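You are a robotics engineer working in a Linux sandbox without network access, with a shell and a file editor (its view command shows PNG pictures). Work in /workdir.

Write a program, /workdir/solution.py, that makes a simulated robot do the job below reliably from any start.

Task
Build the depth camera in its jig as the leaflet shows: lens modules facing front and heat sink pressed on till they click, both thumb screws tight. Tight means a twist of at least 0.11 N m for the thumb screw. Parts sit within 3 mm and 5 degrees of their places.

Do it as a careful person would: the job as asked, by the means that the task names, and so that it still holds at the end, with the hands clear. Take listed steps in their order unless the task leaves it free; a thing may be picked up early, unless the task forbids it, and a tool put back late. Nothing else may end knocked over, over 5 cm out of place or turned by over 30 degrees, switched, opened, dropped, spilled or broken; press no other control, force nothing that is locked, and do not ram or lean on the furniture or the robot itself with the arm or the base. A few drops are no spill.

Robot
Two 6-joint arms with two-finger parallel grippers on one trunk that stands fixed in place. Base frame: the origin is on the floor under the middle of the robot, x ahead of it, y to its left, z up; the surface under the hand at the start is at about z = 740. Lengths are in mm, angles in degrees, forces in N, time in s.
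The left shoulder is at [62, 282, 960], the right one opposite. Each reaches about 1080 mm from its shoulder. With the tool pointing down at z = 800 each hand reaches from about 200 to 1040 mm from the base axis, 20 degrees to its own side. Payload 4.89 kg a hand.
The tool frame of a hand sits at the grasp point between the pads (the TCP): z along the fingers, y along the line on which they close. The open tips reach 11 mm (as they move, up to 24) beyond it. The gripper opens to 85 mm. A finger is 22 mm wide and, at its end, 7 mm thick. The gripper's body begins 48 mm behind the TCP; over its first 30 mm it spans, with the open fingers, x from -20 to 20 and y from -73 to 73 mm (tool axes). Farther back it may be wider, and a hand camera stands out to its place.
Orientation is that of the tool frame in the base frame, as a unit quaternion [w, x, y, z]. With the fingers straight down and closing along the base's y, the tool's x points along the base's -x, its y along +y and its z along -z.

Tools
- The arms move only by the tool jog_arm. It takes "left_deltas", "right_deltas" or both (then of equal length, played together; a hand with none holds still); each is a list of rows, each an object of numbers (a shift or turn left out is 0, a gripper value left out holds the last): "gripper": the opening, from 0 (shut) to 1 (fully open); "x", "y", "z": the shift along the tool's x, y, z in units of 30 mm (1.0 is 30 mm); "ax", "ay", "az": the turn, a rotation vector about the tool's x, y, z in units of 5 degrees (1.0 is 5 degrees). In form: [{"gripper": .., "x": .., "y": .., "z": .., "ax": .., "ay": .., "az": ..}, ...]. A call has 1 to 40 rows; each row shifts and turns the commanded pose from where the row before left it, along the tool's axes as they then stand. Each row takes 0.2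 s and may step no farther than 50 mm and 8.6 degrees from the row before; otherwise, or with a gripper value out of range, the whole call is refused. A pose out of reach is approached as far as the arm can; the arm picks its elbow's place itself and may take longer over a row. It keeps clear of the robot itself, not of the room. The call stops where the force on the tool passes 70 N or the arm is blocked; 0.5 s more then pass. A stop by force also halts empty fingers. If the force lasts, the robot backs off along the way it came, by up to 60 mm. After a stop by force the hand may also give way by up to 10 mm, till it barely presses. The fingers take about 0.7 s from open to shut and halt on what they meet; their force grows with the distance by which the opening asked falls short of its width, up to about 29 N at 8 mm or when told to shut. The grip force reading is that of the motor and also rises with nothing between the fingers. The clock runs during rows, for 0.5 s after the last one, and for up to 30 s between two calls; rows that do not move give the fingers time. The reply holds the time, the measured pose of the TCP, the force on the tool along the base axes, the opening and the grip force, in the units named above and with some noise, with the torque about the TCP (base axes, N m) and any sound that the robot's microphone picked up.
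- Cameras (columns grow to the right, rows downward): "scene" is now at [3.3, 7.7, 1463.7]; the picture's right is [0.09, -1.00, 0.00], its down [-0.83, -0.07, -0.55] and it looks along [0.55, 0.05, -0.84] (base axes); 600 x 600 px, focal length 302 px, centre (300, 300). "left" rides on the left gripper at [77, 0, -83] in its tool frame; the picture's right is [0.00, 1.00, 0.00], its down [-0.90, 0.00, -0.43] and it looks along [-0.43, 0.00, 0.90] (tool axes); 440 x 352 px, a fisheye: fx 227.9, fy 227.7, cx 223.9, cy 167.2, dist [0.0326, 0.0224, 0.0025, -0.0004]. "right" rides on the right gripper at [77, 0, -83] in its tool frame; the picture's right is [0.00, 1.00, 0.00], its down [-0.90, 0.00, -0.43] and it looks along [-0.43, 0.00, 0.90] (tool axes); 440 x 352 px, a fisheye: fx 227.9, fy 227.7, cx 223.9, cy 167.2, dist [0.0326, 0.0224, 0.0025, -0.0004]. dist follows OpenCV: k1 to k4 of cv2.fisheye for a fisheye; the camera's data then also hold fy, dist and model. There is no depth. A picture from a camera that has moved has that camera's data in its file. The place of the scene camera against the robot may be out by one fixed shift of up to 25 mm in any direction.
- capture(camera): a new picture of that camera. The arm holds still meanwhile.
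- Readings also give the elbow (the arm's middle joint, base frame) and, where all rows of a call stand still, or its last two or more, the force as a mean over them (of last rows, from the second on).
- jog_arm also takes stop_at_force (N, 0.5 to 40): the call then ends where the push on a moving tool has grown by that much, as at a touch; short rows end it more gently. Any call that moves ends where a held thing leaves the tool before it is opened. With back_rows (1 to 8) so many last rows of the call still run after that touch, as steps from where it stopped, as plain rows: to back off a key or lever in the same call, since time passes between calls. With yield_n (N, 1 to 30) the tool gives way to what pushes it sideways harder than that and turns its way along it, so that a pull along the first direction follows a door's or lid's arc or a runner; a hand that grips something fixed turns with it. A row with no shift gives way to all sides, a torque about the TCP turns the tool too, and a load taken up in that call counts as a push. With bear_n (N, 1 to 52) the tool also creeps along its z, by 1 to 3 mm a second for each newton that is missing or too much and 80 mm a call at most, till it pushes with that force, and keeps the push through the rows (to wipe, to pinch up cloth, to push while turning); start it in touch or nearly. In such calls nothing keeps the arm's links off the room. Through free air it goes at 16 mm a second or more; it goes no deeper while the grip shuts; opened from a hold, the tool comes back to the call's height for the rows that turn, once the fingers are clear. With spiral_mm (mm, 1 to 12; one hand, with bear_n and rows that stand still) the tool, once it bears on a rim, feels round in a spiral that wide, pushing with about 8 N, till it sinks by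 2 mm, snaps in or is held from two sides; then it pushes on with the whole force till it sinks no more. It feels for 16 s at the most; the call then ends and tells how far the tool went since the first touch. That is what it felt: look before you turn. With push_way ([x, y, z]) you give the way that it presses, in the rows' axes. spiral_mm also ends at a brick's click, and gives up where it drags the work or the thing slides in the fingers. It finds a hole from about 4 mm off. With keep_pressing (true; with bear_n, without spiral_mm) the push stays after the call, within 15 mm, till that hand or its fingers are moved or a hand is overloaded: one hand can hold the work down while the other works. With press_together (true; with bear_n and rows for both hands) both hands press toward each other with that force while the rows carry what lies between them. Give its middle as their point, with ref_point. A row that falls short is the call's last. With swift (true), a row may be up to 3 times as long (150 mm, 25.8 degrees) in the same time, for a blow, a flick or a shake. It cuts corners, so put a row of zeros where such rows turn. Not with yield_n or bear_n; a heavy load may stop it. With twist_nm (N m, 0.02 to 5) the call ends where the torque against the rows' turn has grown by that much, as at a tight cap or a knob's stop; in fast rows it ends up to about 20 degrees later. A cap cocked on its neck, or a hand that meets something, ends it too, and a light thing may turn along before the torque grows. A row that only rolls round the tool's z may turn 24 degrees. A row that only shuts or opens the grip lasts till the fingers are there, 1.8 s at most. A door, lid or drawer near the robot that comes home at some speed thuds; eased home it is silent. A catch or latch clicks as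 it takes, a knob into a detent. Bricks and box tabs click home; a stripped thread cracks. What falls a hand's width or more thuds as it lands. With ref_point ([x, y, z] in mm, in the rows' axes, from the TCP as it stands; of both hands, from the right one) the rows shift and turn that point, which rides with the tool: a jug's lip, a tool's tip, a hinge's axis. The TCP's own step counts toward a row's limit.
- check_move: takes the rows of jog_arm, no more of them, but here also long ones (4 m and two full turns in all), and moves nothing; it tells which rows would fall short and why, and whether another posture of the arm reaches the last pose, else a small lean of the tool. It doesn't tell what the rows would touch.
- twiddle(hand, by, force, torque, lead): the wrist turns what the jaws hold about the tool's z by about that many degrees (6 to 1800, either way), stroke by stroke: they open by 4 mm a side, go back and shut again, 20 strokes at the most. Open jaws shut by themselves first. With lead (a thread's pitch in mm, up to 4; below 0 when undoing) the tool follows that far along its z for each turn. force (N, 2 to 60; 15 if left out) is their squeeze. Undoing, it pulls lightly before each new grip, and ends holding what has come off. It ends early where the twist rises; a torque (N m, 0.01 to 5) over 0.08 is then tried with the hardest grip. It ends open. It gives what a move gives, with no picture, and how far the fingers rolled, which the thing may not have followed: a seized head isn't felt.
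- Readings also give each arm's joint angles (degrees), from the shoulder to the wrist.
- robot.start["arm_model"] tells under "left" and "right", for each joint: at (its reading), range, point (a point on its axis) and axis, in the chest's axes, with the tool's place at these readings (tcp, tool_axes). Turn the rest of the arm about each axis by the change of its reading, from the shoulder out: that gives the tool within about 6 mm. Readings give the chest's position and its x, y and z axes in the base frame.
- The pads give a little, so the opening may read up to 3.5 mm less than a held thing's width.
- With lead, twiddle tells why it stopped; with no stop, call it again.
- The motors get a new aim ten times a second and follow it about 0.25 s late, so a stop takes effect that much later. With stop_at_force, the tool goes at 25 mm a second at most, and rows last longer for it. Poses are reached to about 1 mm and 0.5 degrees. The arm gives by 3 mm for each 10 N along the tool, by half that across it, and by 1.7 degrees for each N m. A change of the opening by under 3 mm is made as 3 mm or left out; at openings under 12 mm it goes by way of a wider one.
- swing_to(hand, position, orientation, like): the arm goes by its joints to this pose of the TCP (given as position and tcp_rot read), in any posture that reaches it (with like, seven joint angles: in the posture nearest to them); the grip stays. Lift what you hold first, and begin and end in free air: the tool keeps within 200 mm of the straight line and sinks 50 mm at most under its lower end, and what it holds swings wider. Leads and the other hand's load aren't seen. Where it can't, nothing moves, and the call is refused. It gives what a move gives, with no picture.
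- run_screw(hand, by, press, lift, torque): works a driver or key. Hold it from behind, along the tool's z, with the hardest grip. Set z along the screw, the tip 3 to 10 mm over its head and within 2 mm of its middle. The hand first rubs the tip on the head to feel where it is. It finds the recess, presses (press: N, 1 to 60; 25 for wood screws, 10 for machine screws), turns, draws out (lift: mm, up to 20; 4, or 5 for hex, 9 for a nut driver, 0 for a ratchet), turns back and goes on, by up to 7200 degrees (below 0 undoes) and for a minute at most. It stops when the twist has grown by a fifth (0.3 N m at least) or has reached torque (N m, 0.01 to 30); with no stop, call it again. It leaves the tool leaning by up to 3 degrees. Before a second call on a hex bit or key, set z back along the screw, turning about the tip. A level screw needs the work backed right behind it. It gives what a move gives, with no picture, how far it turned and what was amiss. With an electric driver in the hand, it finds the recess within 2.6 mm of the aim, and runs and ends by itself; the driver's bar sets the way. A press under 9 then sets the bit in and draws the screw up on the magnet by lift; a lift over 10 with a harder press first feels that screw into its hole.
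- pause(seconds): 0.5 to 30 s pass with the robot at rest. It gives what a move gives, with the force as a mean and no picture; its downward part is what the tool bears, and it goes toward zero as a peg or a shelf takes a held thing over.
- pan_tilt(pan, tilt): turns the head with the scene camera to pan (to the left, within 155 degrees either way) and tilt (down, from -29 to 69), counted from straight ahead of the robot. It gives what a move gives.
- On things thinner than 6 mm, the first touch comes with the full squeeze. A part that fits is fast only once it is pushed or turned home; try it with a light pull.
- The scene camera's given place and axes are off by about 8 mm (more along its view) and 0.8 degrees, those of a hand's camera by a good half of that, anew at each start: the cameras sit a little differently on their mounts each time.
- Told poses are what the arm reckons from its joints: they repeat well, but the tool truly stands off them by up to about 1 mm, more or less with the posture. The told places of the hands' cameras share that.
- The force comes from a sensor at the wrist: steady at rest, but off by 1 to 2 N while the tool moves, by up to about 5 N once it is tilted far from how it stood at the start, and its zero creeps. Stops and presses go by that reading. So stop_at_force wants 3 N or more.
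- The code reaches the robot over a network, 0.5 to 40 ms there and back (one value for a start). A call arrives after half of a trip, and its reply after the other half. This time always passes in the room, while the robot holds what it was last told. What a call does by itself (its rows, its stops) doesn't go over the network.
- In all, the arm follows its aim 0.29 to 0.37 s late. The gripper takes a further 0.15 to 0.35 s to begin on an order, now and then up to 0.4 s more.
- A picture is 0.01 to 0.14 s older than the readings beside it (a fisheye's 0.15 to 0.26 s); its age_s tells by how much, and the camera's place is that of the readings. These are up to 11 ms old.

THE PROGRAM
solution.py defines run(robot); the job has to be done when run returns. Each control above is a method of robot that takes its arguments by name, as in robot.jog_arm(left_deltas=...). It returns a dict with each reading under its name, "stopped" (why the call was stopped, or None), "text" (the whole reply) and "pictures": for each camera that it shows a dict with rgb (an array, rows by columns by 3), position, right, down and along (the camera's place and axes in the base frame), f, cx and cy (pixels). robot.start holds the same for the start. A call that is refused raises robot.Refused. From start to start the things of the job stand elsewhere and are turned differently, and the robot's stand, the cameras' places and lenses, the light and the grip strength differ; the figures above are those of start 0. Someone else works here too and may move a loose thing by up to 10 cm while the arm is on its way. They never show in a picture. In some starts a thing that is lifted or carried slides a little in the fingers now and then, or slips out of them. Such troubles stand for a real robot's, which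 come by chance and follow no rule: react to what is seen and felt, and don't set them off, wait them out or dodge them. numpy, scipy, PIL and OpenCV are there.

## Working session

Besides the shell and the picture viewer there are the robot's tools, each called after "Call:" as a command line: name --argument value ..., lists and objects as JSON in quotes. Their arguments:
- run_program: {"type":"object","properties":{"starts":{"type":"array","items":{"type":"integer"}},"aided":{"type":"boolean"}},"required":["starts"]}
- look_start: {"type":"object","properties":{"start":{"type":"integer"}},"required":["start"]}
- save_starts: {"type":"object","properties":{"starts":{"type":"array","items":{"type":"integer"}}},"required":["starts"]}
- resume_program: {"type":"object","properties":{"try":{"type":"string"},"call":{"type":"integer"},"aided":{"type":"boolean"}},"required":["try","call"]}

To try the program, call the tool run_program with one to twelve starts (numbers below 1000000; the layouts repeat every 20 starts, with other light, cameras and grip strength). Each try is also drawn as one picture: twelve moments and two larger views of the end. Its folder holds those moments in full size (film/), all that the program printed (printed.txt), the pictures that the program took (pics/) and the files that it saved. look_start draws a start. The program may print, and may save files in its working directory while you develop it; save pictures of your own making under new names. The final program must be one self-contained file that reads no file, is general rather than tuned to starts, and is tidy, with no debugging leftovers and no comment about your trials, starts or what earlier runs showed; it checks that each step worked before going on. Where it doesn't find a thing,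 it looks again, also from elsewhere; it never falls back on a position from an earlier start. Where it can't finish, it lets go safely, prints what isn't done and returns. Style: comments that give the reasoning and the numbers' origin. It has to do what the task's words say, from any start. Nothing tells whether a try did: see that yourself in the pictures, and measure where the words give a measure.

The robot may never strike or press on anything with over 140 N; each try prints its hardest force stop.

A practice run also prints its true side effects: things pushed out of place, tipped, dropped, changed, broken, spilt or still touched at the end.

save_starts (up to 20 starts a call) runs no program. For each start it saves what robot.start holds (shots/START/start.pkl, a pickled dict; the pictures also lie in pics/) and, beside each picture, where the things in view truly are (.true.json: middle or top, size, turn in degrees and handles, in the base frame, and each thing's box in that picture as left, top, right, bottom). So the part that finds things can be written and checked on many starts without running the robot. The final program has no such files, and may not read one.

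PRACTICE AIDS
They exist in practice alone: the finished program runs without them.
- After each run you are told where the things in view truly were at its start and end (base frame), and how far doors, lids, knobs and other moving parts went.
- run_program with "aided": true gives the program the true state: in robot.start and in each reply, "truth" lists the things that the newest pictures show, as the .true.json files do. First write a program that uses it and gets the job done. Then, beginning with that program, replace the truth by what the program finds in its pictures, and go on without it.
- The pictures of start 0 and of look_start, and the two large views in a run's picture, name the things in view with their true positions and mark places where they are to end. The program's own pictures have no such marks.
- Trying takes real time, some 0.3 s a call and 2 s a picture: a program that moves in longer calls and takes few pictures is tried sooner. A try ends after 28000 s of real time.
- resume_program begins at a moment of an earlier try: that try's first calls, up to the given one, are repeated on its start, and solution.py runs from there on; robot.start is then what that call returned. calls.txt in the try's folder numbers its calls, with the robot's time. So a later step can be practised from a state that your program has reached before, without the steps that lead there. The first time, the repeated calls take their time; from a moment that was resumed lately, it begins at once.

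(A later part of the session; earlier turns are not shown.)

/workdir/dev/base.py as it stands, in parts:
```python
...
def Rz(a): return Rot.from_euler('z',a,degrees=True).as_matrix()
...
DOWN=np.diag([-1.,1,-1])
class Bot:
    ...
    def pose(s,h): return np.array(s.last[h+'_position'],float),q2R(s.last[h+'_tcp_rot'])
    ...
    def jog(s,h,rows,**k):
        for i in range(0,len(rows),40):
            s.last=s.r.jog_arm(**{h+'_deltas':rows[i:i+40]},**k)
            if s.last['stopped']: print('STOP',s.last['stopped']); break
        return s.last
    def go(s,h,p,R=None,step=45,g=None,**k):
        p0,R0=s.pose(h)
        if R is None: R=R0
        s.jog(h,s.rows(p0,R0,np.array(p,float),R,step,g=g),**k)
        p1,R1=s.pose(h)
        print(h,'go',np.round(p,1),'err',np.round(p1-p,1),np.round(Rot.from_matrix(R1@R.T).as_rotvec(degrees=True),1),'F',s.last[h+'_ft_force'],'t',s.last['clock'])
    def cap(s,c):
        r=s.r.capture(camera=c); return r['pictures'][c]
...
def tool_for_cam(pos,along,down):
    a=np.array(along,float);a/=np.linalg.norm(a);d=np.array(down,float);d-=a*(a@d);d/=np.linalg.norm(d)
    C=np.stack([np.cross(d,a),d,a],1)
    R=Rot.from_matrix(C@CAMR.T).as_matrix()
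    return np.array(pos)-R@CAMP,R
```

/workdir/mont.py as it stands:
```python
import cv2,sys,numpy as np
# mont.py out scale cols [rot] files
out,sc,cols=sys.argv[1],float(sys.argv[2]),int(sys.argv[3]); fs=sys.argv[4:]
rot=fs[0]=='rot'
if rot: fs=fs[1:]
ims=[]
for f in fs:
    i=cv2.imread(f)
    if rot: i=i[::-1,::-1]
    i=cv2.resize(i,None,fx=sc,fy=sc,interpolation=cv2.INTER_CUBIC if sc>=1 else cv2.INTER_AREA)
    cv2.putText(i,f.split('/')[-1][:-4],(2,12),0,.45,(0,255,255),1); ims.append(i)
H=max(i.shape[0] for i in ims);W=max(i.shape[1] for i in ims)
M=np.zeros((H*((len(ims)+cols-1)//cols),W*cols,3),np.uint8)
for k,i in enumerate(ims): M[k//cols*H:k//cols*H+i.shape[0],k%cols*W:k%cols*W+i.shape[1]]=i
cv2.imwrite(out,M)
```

View /workdir/v/a.png

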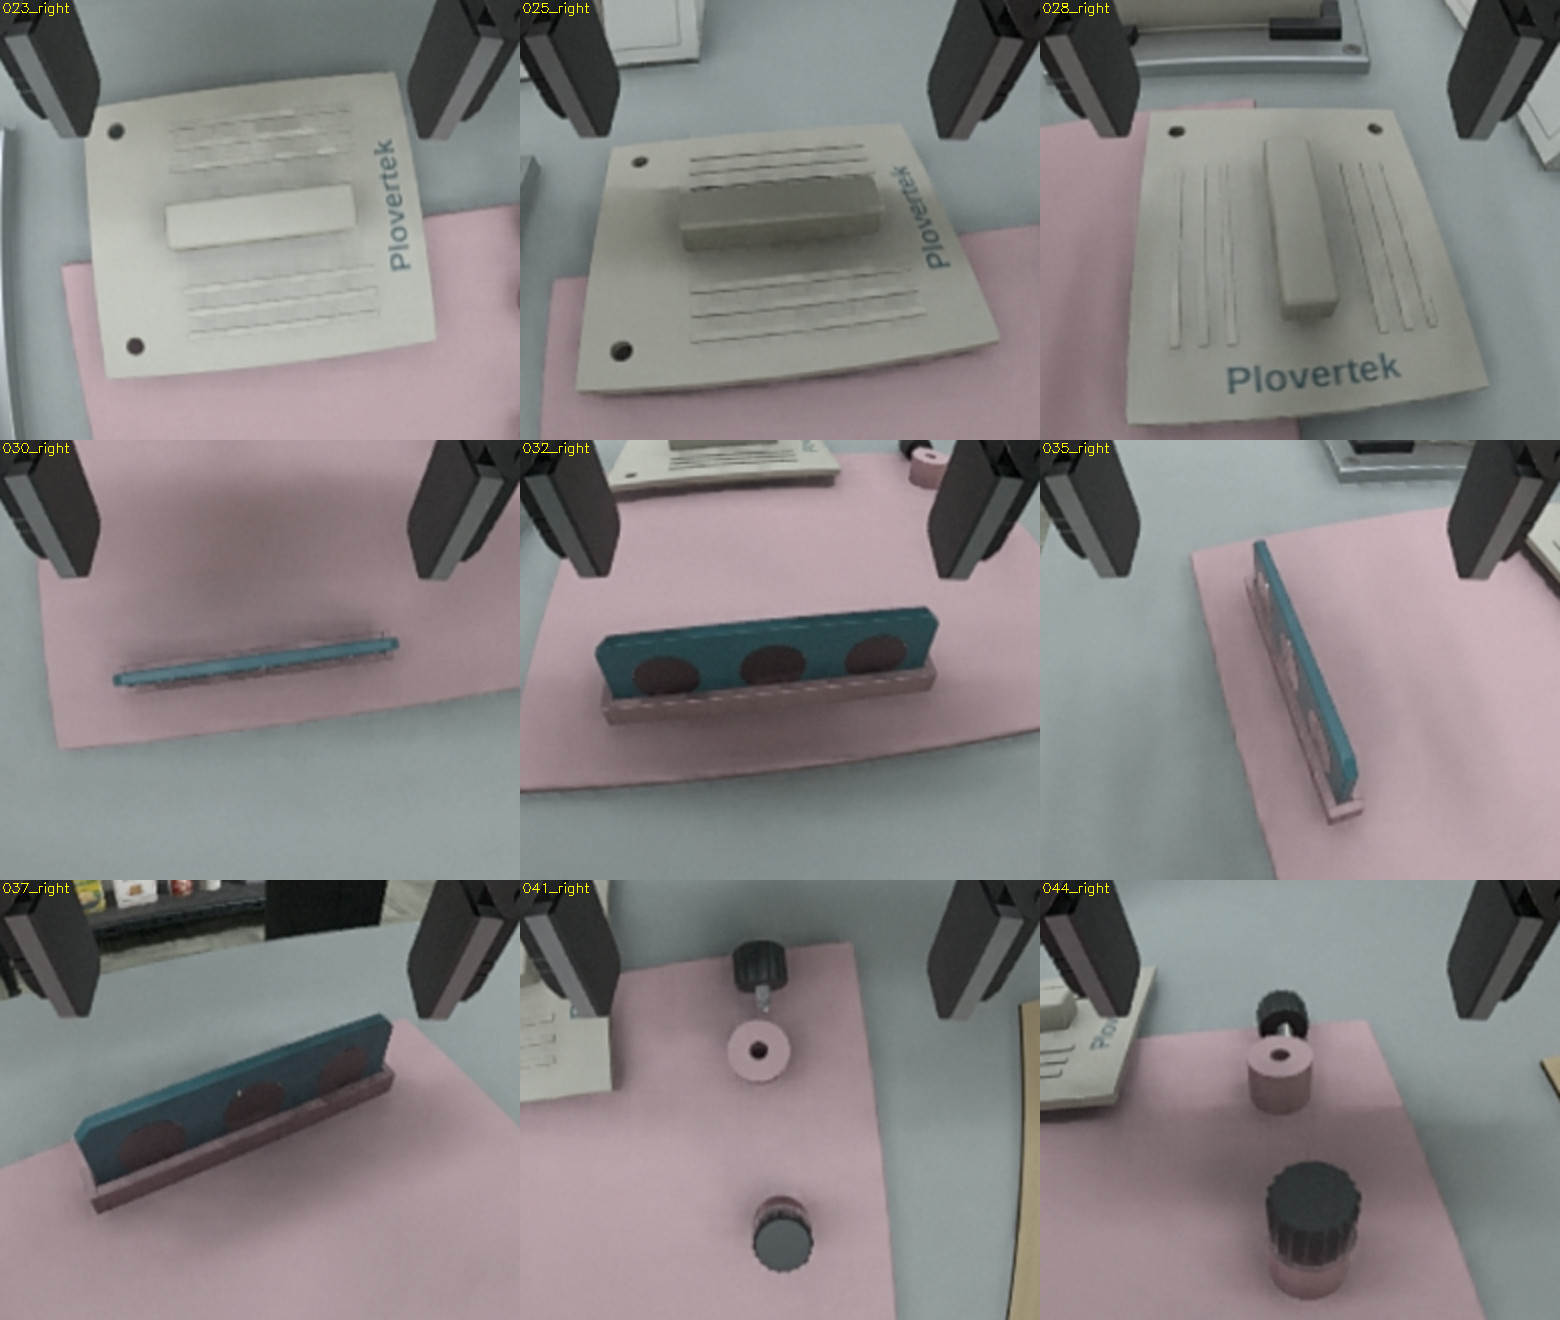

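View /workdir/v/b.png

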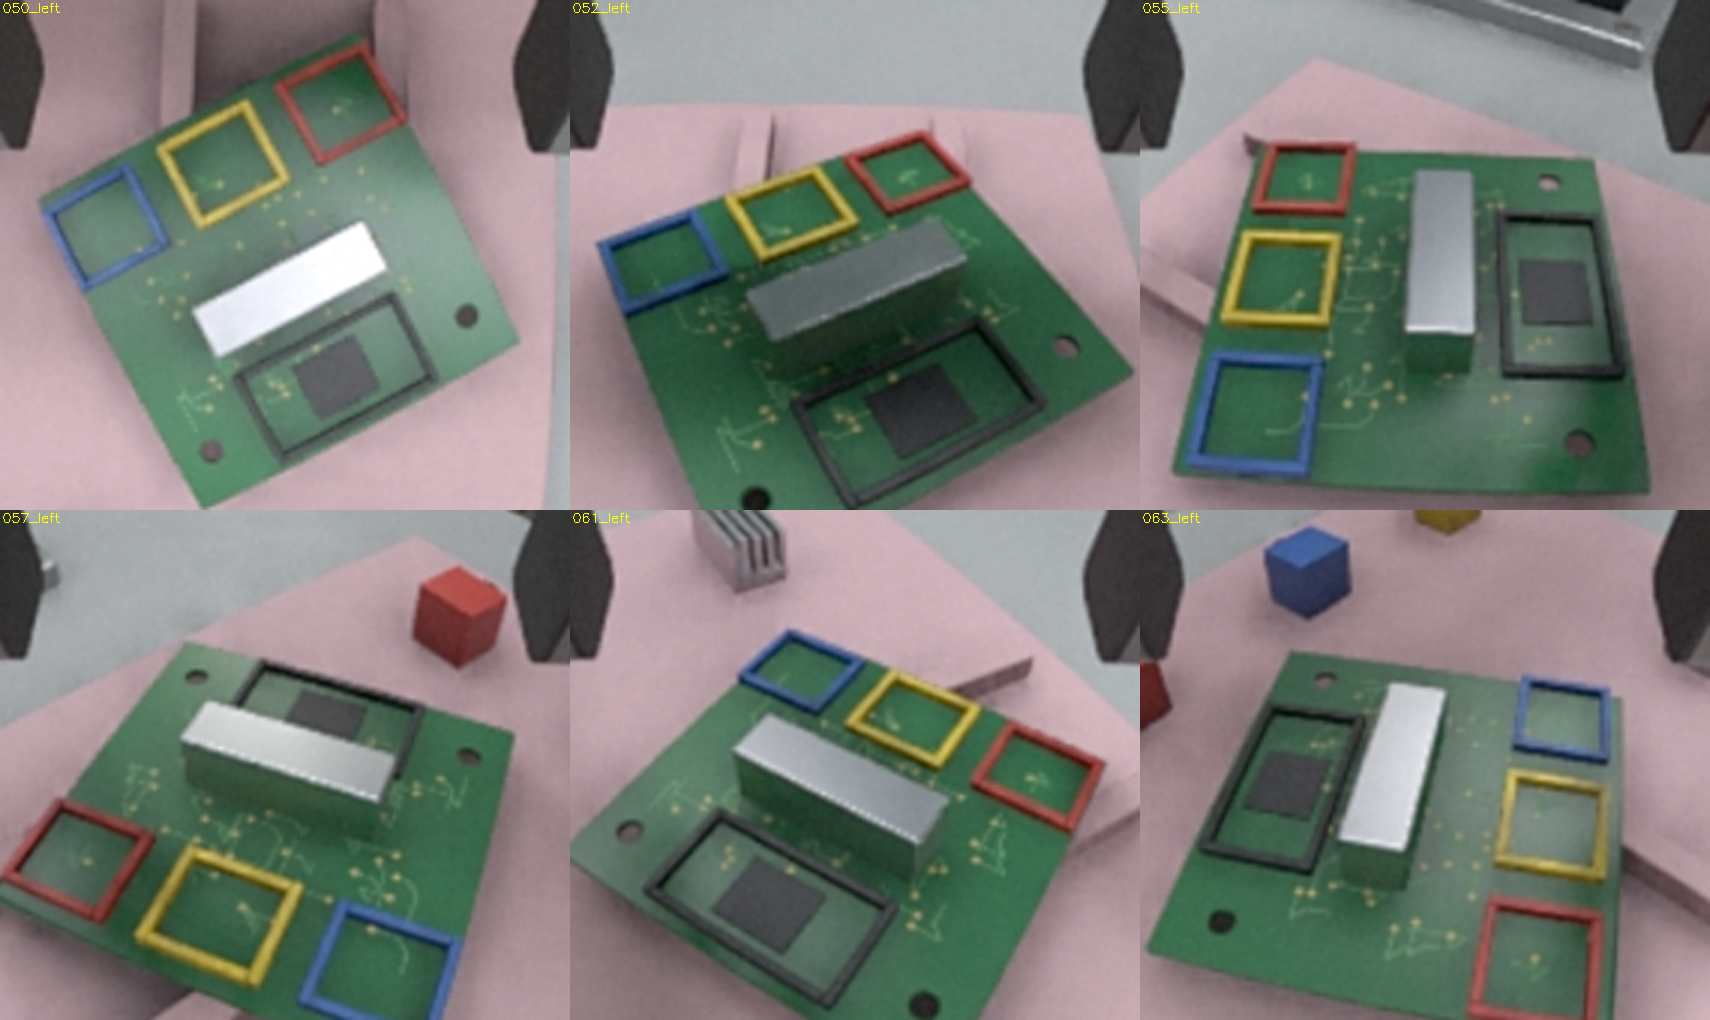

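View /workdir/v/c.png

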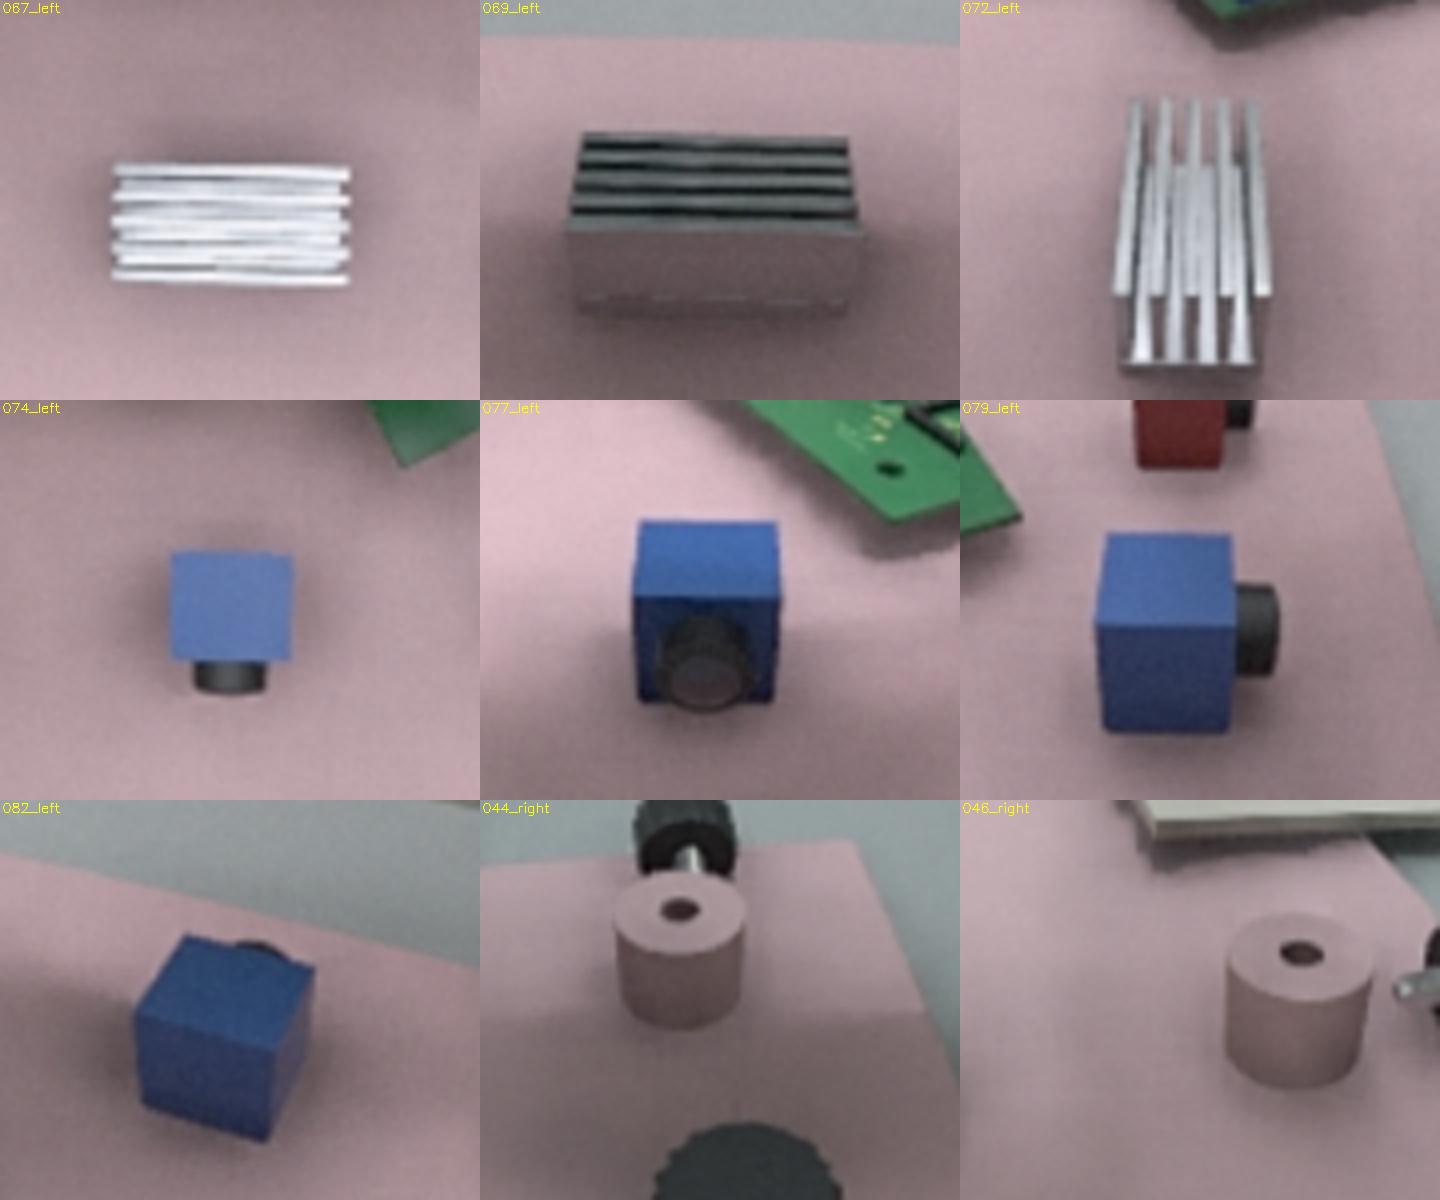

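```bash
cd /workdir; cat > dev/e3.py <<'E'
import time
def run(robot):
    b=Bot(robot); h='right'
    def show(tag):
        p,R=b.pose(h); print(tag,p,np.round(Rot.from_matrix(R@DOWN.T).as_rotvec(degrees=True),2),b.last[h+'_ft_force'],b.last[h+'_finger_gap'],b.last['clock'])
    b.go(h,[560,-100,900],DOWN); show('go')
    for i in range(2):
        b.last=robot.pause(seconds=.5); show('pause')
    for i in range(3):
        b.jog(h,[dict(x=0)]); show('zero')
    for i in range(6):
        b.jog(h,[dict(x=.3/30)]); show('x.3')
    for i in range(6):
        b.jog(h,[dict(x=-.3/30)]); show('x-.3')
    for i in range(4):
        b.jog(h,[dict(y=1/30)]); show('y1')
    for i in range(4):
        b.jog(h,[dict(y=-1/30)]); show('y-1')
    for i in range(4):
        b.jog(h,[dict(az=.1)]); show('az.5')
    for i in range(4):
        b.jog(h,[dict(z=5/30)]); show('z5')
    for i in range(5):
        b.go(h,[560,-100,900],DOWN)
    t=time.time(); a=np.random.rand(1000,1000); a@a; print('mm',time.time()-t)
    import os,sys,scipy; print(os.cpu_count(),sys.version,np.__version__,cv2.__version__,scipy.__version__)
    # the left camera looks at the right fingers
    b.go(h,[560,0,900],DOWN@Rz(90))
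    p,R=tool_for_cam([560,200,900],[0,-1,0],[0,0,1])
    b.go('left',[560,300,950],DOWN@Rz(90))
    b.go('left',p,R)
    for g in (1,.5,.25,0):
        b.jog(h,[dict(gripper=g)]+[dict(x=0)]*3); show('g%s'%g)
        b.cap('left'); b.cap(h)
    b.go(h,[560,0,900],DOWN); b.jog(h,[dict(x=0)]*2); b.cap('left')
    b.go(h,[560,0,900],DOWN@Rz(-90)); b.jog(h,[dict(x=0)]*2); b.cap('left'); b.cap('scene')
    print(b.last['text'])
E
cat dev/base.py dev/e3.py > solution.py; python3 mont.py v/a.png 1 4 $(for i in $(seq 0 19); do python3 -c "
import cv2
i=cv2.imread('shots/$i/pics/000_scene.png')[150:380,90:520]; cv2.imwrite('v/s$i.png',i)"; echo v/s$i.png; done)
```

```text
(no output)
```

Call:
run_program --starts '[19]'

```text
start 19: the program ran to its end; ended at 59 s after 61 calls; force stops 0; side effects: none; picture: runs/005_start19/film.png
truly, at the start (base frame, mm): circuit board middle [522.0, 133.0, 761.0], turned 118.0 degrees; face plate middle [463.0, -279.0, 761.0], turned -82.0 degrees; camera cover middle [642.0, -247.0, 754.0], turned 7.0 degrees; lens module middle [439.0, 113.0, 754.0], turned -91.0 degrees; lens module middle [441.0, 243.0, 754.0], turned -91.0 degrees; lens module middle [440.0, 178.0, 754.0], turned -91.0 degrees; heat sink middle [544.0, 242.0, 754.0], turned -91.0 degrees; thumb screw middle [552.0, -373.0, 763.0], turned 98.0 degrees; thumb screw middle [637.0, -365.0, 754.0], turned 96.0 degrees; parts pad middle [542.0, -298.0, 750.0], turned -82.0 degrees; camera case middle [595.0, -70.0, 768.0], turned -90.0 degrees; parts pad middle [503.0, 177.0, 746.0], turned -91.0 degrees; treat box lid flap middle [560.0, -489.0, 741.0], turned to 0.0 degrees (shut 90.0, open 0.0); black plug middle [530.0, 409.0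, 746.0], turned -90.0 degrees; camera leaflet middle [831.0, 7.0, 873.0], turned -86.0 degrees; treat box lid middle [560.0, -590.0, 741.0], turned to 0.0 degrees (shut 90.0, open 0.0)
truly, at the end (base frame, mm): circuit board middle [522.0, 133.0, 761.0], turned 118.0 degrees; face plate middle [463.0, -279.0, 761.0], turned -82.0 degrees; camera cover middle [642.0, -247.0, 754.0], turned 7.0 degrees; lens module middle [439.0, 113.0, 754.0], turned -91.0 degrees; lens module middle [441.0, 243.0, 754.0], turned -91.0 degrees; lens module middle [440.0, 178.0, 754.0], turned -91.0 degrees; heat sink middle [544.0, 242.0, 754.0], turned -91.0 degrees; thumb screw middle [552.0, -373.0, 763.0], turned 98.0 degrees; thumb screw middle [637.0, -365.0, 754.0], turned 96.0 degrees; camera case middle [595.0, -70.0, 768.0], turned -90.0 degrees; parts pad middle [503.0, 177.0, 746.0], turned -91.0 degrees; camera leaflet middle [831.0, 7.0, 873.0], turned -86.0 degrees; parts pad middle [542.0, -298.0, 750.0], turned -82.0 degrees; black plug middle [530.0, 409.0, 746.0], turned -90.0 degrees; black lead middle [437.0, 455.0, 743.0]
truly, parts that move: treat box lid flap turns from 90 (shut) to 0 (open) degrees: 0 at the start, 0 to 0 on the way, 0 at the end; treat box lid turns from 90 (shut) to 0 (open) degrees: 0 at the start, 0 to 0 on the way, 0 at the end
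2 26.6
z5 [ 560.  -100.1  895.3] [ 0.    0.   -1.95] [0.1, -0.3, 0.2] 85.2 27.4
z5 [559.9 -99.9 890.2] [ 0.    0.   -1.95] [-0.6, 0.3, 0.2] 85.2 28.3
z5 [ 560.2 -100.   884.9] [ 0.    0.   -1.95] [-0.8, -0.3, 0.6] 85.2 29.1
z5 [ 560.1 -100.1  879.6] [ 0.    0.   -1.95] [-0.3, -0.6, 0.2] 85.2 30.0
right go [ 560 -100  900] err [ 0.3 -0.1  0.8] [ 0.   0.  -0.2] F [-0.4, -0.7, -0.6] t 30.8
right go [ 560 -100  900] err [ 0.2  0.2 -0.4] [0.  0.  0.3] F [-0.3, -0.3, -0.2] t 31.6
right go [ 560 -100  900] err [-0.7  0.3 -0.3] [ 0.   0.  -0.2] F [-0.4, 0.0, -0.5] t 32.5
right go [ 560 -100  900] err [ 0.2 -0.9  0.7] [ 0.   0.  -0.2] F [-0.5, -0.5, -0.6] t 33.4
right go [ 560 -100  900] err [ 0.3  0.  -0.5] [0.  0.  0.3] F [-0.8, -0.7, -0.3] t 34.2
mm 0.06358766555786133
2 3.13.15 (main, Aug  5 2026, 12:25:43) [GCC 15.3.0] 2.3.5 4.12.0 1.16.1
right go [560   0 900] err [ 0.   0.7 -0.3] [-0.2  0.1 -0. ] F [0.4, -0.9, -0.6] t 37.3
left go [560 300 950] err [-0.2  0.  -0.1] [-0.1  0.2 -0.2] F [0.3, 0.2, 0.5] t 40.4
left go [560.   92.  933.8] err [ 1.   0.4 -0. ] [ 0.4 -0.5 -0.1] F [1.3, -0.5, 1.5] t 42.8
g1 [5.596e+02 3.000e-01 8.996e+02] [ -0.25  -0.13 -89.92] [0.0, -0.6, -0.7] 85.2 44.3
g0.5 [5.596e+02 3.000e-01 8.996e+02] [ -0.25  -0.13 -89.92] [-0.2, -0.7, -0.5] 42.4 46.4
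g0.25 [5.596e+02 3.000e-01 8.996e+02] [ -0.25  -0.13 -89.92] [-0.4, -0.8, -0.7] 21.2 48.5
g0 [5.596e+02 3.000e-01 8.996e+02] [ -0.25  -0.13 -89.92] [-0.2, -0.8, -0.7] 0.0 50.6
right go [560   0 900] err [-0.2  0.5  0. ] [0.2 0.1 0.1] F [-0.5, -0.3, -0.4] t 53.7
right go [560   0 900] err [0.  0.5 0. ] [ 0.2 -0.  -0.2] F [-0.3, 0.2, -0.9] t 57.8
clock: 58.8
left_position: [561.0, 92.2, 933.6]
left_tcp_rot: [0.379, 0.601, 0.596, -0.375]
left_ft_force: [0.7, 0.0, 1.4]
left_mean force: [0.81, -0.11, 1.44]
left_torque: [0.18, 0.06, 0.02]
left_finger_gap: 85.2
left_finger_force: 0.1
left_joint angles: [-2.8, 21.1, 0.0, 120.8, 136.4, 25.7, -96.6]
left_elbow: [213.1, 420.0, 1356.0]
right_position: [560.0, 0.5, 900.0]
right_tcp_rot: [0.001, -0.705, 0.709, 0.001]
right_ft_force: [-0.3, -0.2, -0.7]
right_mean force: [-0.37, -0.06, -0.7]
right_torque: [0.04, -0.05, 0.01]
right_finger_gap: 0.0
right_finger_force: 21.8
right_joint angles: [28.1, 27.8, 0.0, 91.8, 119.7, 89.8, -61.5]
right_elbow: [232.1, -319.9, 1335.9]
right joints allow a turn about the tool's z of: [230.0, -110.0]
chest position: [0.1, -0.0, 960.2]
chest axes: [[1.0, 0.0, 0.0], [0.0, 1.0, 0.0], [0.0, 0.0, 1.0]]
head pan, tilt: [-4.3, 52.4]
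```

```bash
cd /workdir; cat runs/005*/printed.txt; ls runs/005*/pics | grep png
```

```text
right go [ 560 -100  900] err [-0.4 -0.3 -0.1] [-0.2  0.   0. ] F [0.4, -0.1, 0.4] t 1.7
go [ 559.6 -100.3  899.9] [-0.23  0.    0.  ] [0.4, -0.1, 0.4] 85.2 1.7
pause [ 559.8 -100.1  900. ] [0. 0. 0.] [0.0, -0.1, 0.0] 85.2 2.7
pause [ 559.8 -100.1  900. ] [0. 0. 0.] [0.1, -0.2, 0.1] 85.2 3.7
zero [ 559.8 -100.1  900. ] [0. 0. 0.] [-0.1, -0.4, -0.3] 85.2 4.6
zero [ 559.8 -100.1  900. ] [0. 0. 0.] [0.1, -0.8, -0.1] 85.2 5.4
zero [ 559.8 -100.1  900. ] [0. 0. 0.] [0.2, -0.6, 0.0] 85.2 6.2
x.3 [ 559.8 -100.1  900. ] [0. 0. 0.] [0.3, -0.3, 0.0] 85.2 7.1
x.3 [ 559.8 -100.1  900. ] [0. 0. 0.] [-0.2, -0.4, 0.1] 85.2 8.0
x.3 [ 559.8 -100.1  900. ] [0. 0. 0.] [0.2, -0.4, 0.1] 85.2 8.8
x.3 [ 558.9 -100.2  900.1] [0. 0. 0.] [-0.3, -0.6, -0.1] 85.2 9.6
x.3 [ 558.9 -100.2  900.1] [0. 0. 0.] [-0.4, -0.5, 0.1] 85.2 10.5
x.3 [ 559.  -100.2  900.1] [0. 0. 0.] [0.0, -0.7, 0.1] 85.2 11.3
x-.3 [ 558.9 -100.2  900.1] [0. 0. 0.] [-0.2, -0.5, 0.0] 85.2 12.2
x-.3 [ 558.9 -100.2  900.1] [0. 0. 0.] [0.1, -0.5, 0.1] 85.2 13.0
x-.3 [ 558.9 -100.2  900.1] [0. 0. 0.] [-0.3, -0.7, 0.1] 85.2 13.9
x-.3 [ 560.  -100.1  900.1] [0. 0. 0.] [-0.2, -0.6, -0.4] 85.2 14.7
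x-.3 [ 560.  -100.1  900.1] [0. 0. 0.] [-0.1, -0.4, -0.6] 85.2 15.6
x-.3 [ 560.  -100.1  900.1] [0. 0. 0.] [-0.5, -0.3, -0.2] 85.2 16.4
y1 [560.  -98.9 900.3] [0. 0. 0.] [-0.4, -0.5, -0.5] 85.2 17.2
y1 [560.1 -98.  900.3] [0. 0. 0.] [-0.7, -0.6, -0.3] 85.2 18.1
y1 [560.  -97.4 900.2] [0. 0. 0.] [0.3, -0.4, 0.1] 85.2 18.9
y1 [560.1 -96.1 900.1] [0. 0. 0.] [-0.5, -0.9, 0.1] 85.2 19.8
y-1 [560.1 -97.  900.3] [0. 0. 0.] [-0.6, -0.7, 0.2] 85.2 20.6
y-1 [560.  -98.2 900.2] [0. 0. 0.] [0.1, -0.4, 0.2] 85.2 21.5
y-1 [560.1 -99.2 900.1] [0. 0. 0.] [-0.2, -0.5, 0.1] 85.2 22.3
y-1 [ 560.2 -100.1  900.2] [0. 0. 0.] [-0.1, -1.0, 0.3] 85.2 23.2
az.5 [ 560.2 -100.1  900.3] [ 0.    0.   -0.46] [0.0, -1.0, 0.5] 85.2 24.0
az.5 [ 560.2 -100.1  900.3] [ 0.    0.   -1.03] [-0.1, -1.0, 0.0] 85.2 24.9
az.5 [ 560.2 -100.1  900.3] [ 0.    0.   -1.49] [-1.0, -0.7, 0.2] 85.2 25.7
az.5 [ 560.2 -100.1  900.3] [ 0.    0.   -1.95] [0.0, -1.0, 0.1] 85.2 26.6
z5 [ 560.  -100.1  895.3] [ 0.    0.   -1.95] [0.1, -0.3, 0.2] 85.2 27.4
z5 [559.9 -99.9 890.2] [ 0.    0.   -1.95] [-0.6, 0.3, 0.2] 85.2 28.3
z5 [ 560.2 -100.   884.9] [ 0.    0.   -1.95] [-0.8, -0.3, 0.6] 85.2 29.1
z5 [ 560.1 -100.1  879.6] [ 0.    0.   -1.95] [-0.3, -0.6, 0.2] 85.2 30.0
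right go [ 560 -100  900] err [ 0.3 -0.1  0.8] [ 0.   0.  -0.2] F [-0.4, -0.7, -0.6] t 30.8
right go [ 560 -100  900] err [ 0.2  0.2 -0.4] [0.  0.  0.3] F [-0.3, -0.3, -0.2] t 31.6
right go [ 560 -100  900] err [-0.7  0.3 -0.3] [ 0.   0.  -0.2] F [-0.4, 0.0, -0.5] t 32.5
right go [ 560 -100  900] err [ 0.2 -0.9  0.7] [ 0.   0.  -0.2] F [-0.5, -0.5, -0.6] t 33.4
right go [ 560 -100  900] err [ 0.3  0.  -0.5] [0.  0.  0.3] F [-0.8, -0.7, -0.3] t 34.2
mm 0.06358766555786133
2 3.13.15 (main, Aug  5 2026, 12:25:43) [GCC 15.3.0] 2.3.5 4.12.0 1.16.1
right go [560   0 900] err [ 0.   0.7 -0.3] [-0.2  0.1 -0. ] F [0.4, -0.9, -0.6] t 37.3
left go [560 300 950] err [-0.2  0.  -0.1] [-0.1  0.2 -0.2] F [0.3, 0.2, 0.5] t 40.4
left go [560.   92.  933.8] err [ 1.   0.4 -0. ] [ 0.4 -0.5 -0.1] F [1.3, -0.5, 1.5] t 42.8
g1 [5.596e+02 3.000e-01 8.996e+02] [ -0.25  -0.13 -89.92] [0.0, -0.6, -0.7] 85.2 44.3
g0.5 [5.596e+02 3.000e-01 8.996e+02] [ -0.25  -0.13 -89.92] [-0.2, -0.7, -0.5] 42.4 46.4
g0.25 [5.596e+02 3.000e-01 8.996e+02] [ -0.25  -0.13 -89.92] [-0.4, -0.8, -0.7] 21.2 48.5
g0 [5.596e+02 3.000e-01 8.996e+02] [ -0.25  -0.13 -89.92] [-0.2, -0.8, -0.7] 0.0 50.6
right go [560   0 900] err [-0.2  0.5  0. ] [0.2 0.1 0.1] F [-0.5, -0.3, -0.4] t 53.7
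right go [560   0 900] err [0.  0.5 0. ] [ 0.2 -0.  -0.2] F [-0.3, 0.2, -0.9] t 57.8
clock: 58.8
left_position: [561.0, 92.2, 933.6]
left_tcp_rot: [0.379, 0.601, 0.596, -0.375]
left_ft_force: [0.7, 0.0, 1.4]
left_mean force: [0.81, -0.11, 1.44]
left_torque: [0.18, 0.06, 0.02]
left_finger_gap: 85.2
left_finger_force: 0.1
left_joint angles: [-2.8, 21.1, 0.0, 120.8, 136.4, 25.7, -96.6]
left_elbow: [213.1, 420.0, 1356.0]
right_position: [560.0, 0.5, 900.0]
right_tcp_rot: [0.001, -0.705, 0.709, 0.001]
right_ft_force: [-0.3, -0.2, -0.7]
right_mean force: [-0.37, -0.06, -0.7]
right_torque: [0.04, -0.05, 0.01]
right_finger_gap: 0.0
right_finger_force: 21.8
right_joint angles: [28.1, 27.8, 0.0, 91.8, 119.7, 89.8, -61.5]
right_elbow: [232.1, -319.9, 1335.9]
right joints allow a turn about the tool's z of: [230.0, -110.0]
chest position: [0.1, -0.0, 960.2]
chest axes: [[1.0, 0.0, 0.0], [0.0, 1.0, 0.0], [0.0, 0.0, 1.0]]
head pan, tilt: [-4.3, 52.4]
000_left.png
000_right.png
000_scene.png
052_left.png
053_right.png
055_left.png
056_right.png
059_left.png
060_right.png
062_left.png
063_right.png
067_left.png
071_left.png
072_scene.png
```

View /workdir/v/a.png

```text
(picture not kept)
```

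```bash
cd /workdir; P=runs/005_start19/pics; python3 mont.py v/a.png 1.3 3 rot $P/052_left.png $P/059_left.png $P/062_left.png $P/067_left.png $P/071_left.png $P/056_right.png $P/060_right.png $P/063_right.png
```

```text
(no output)
```

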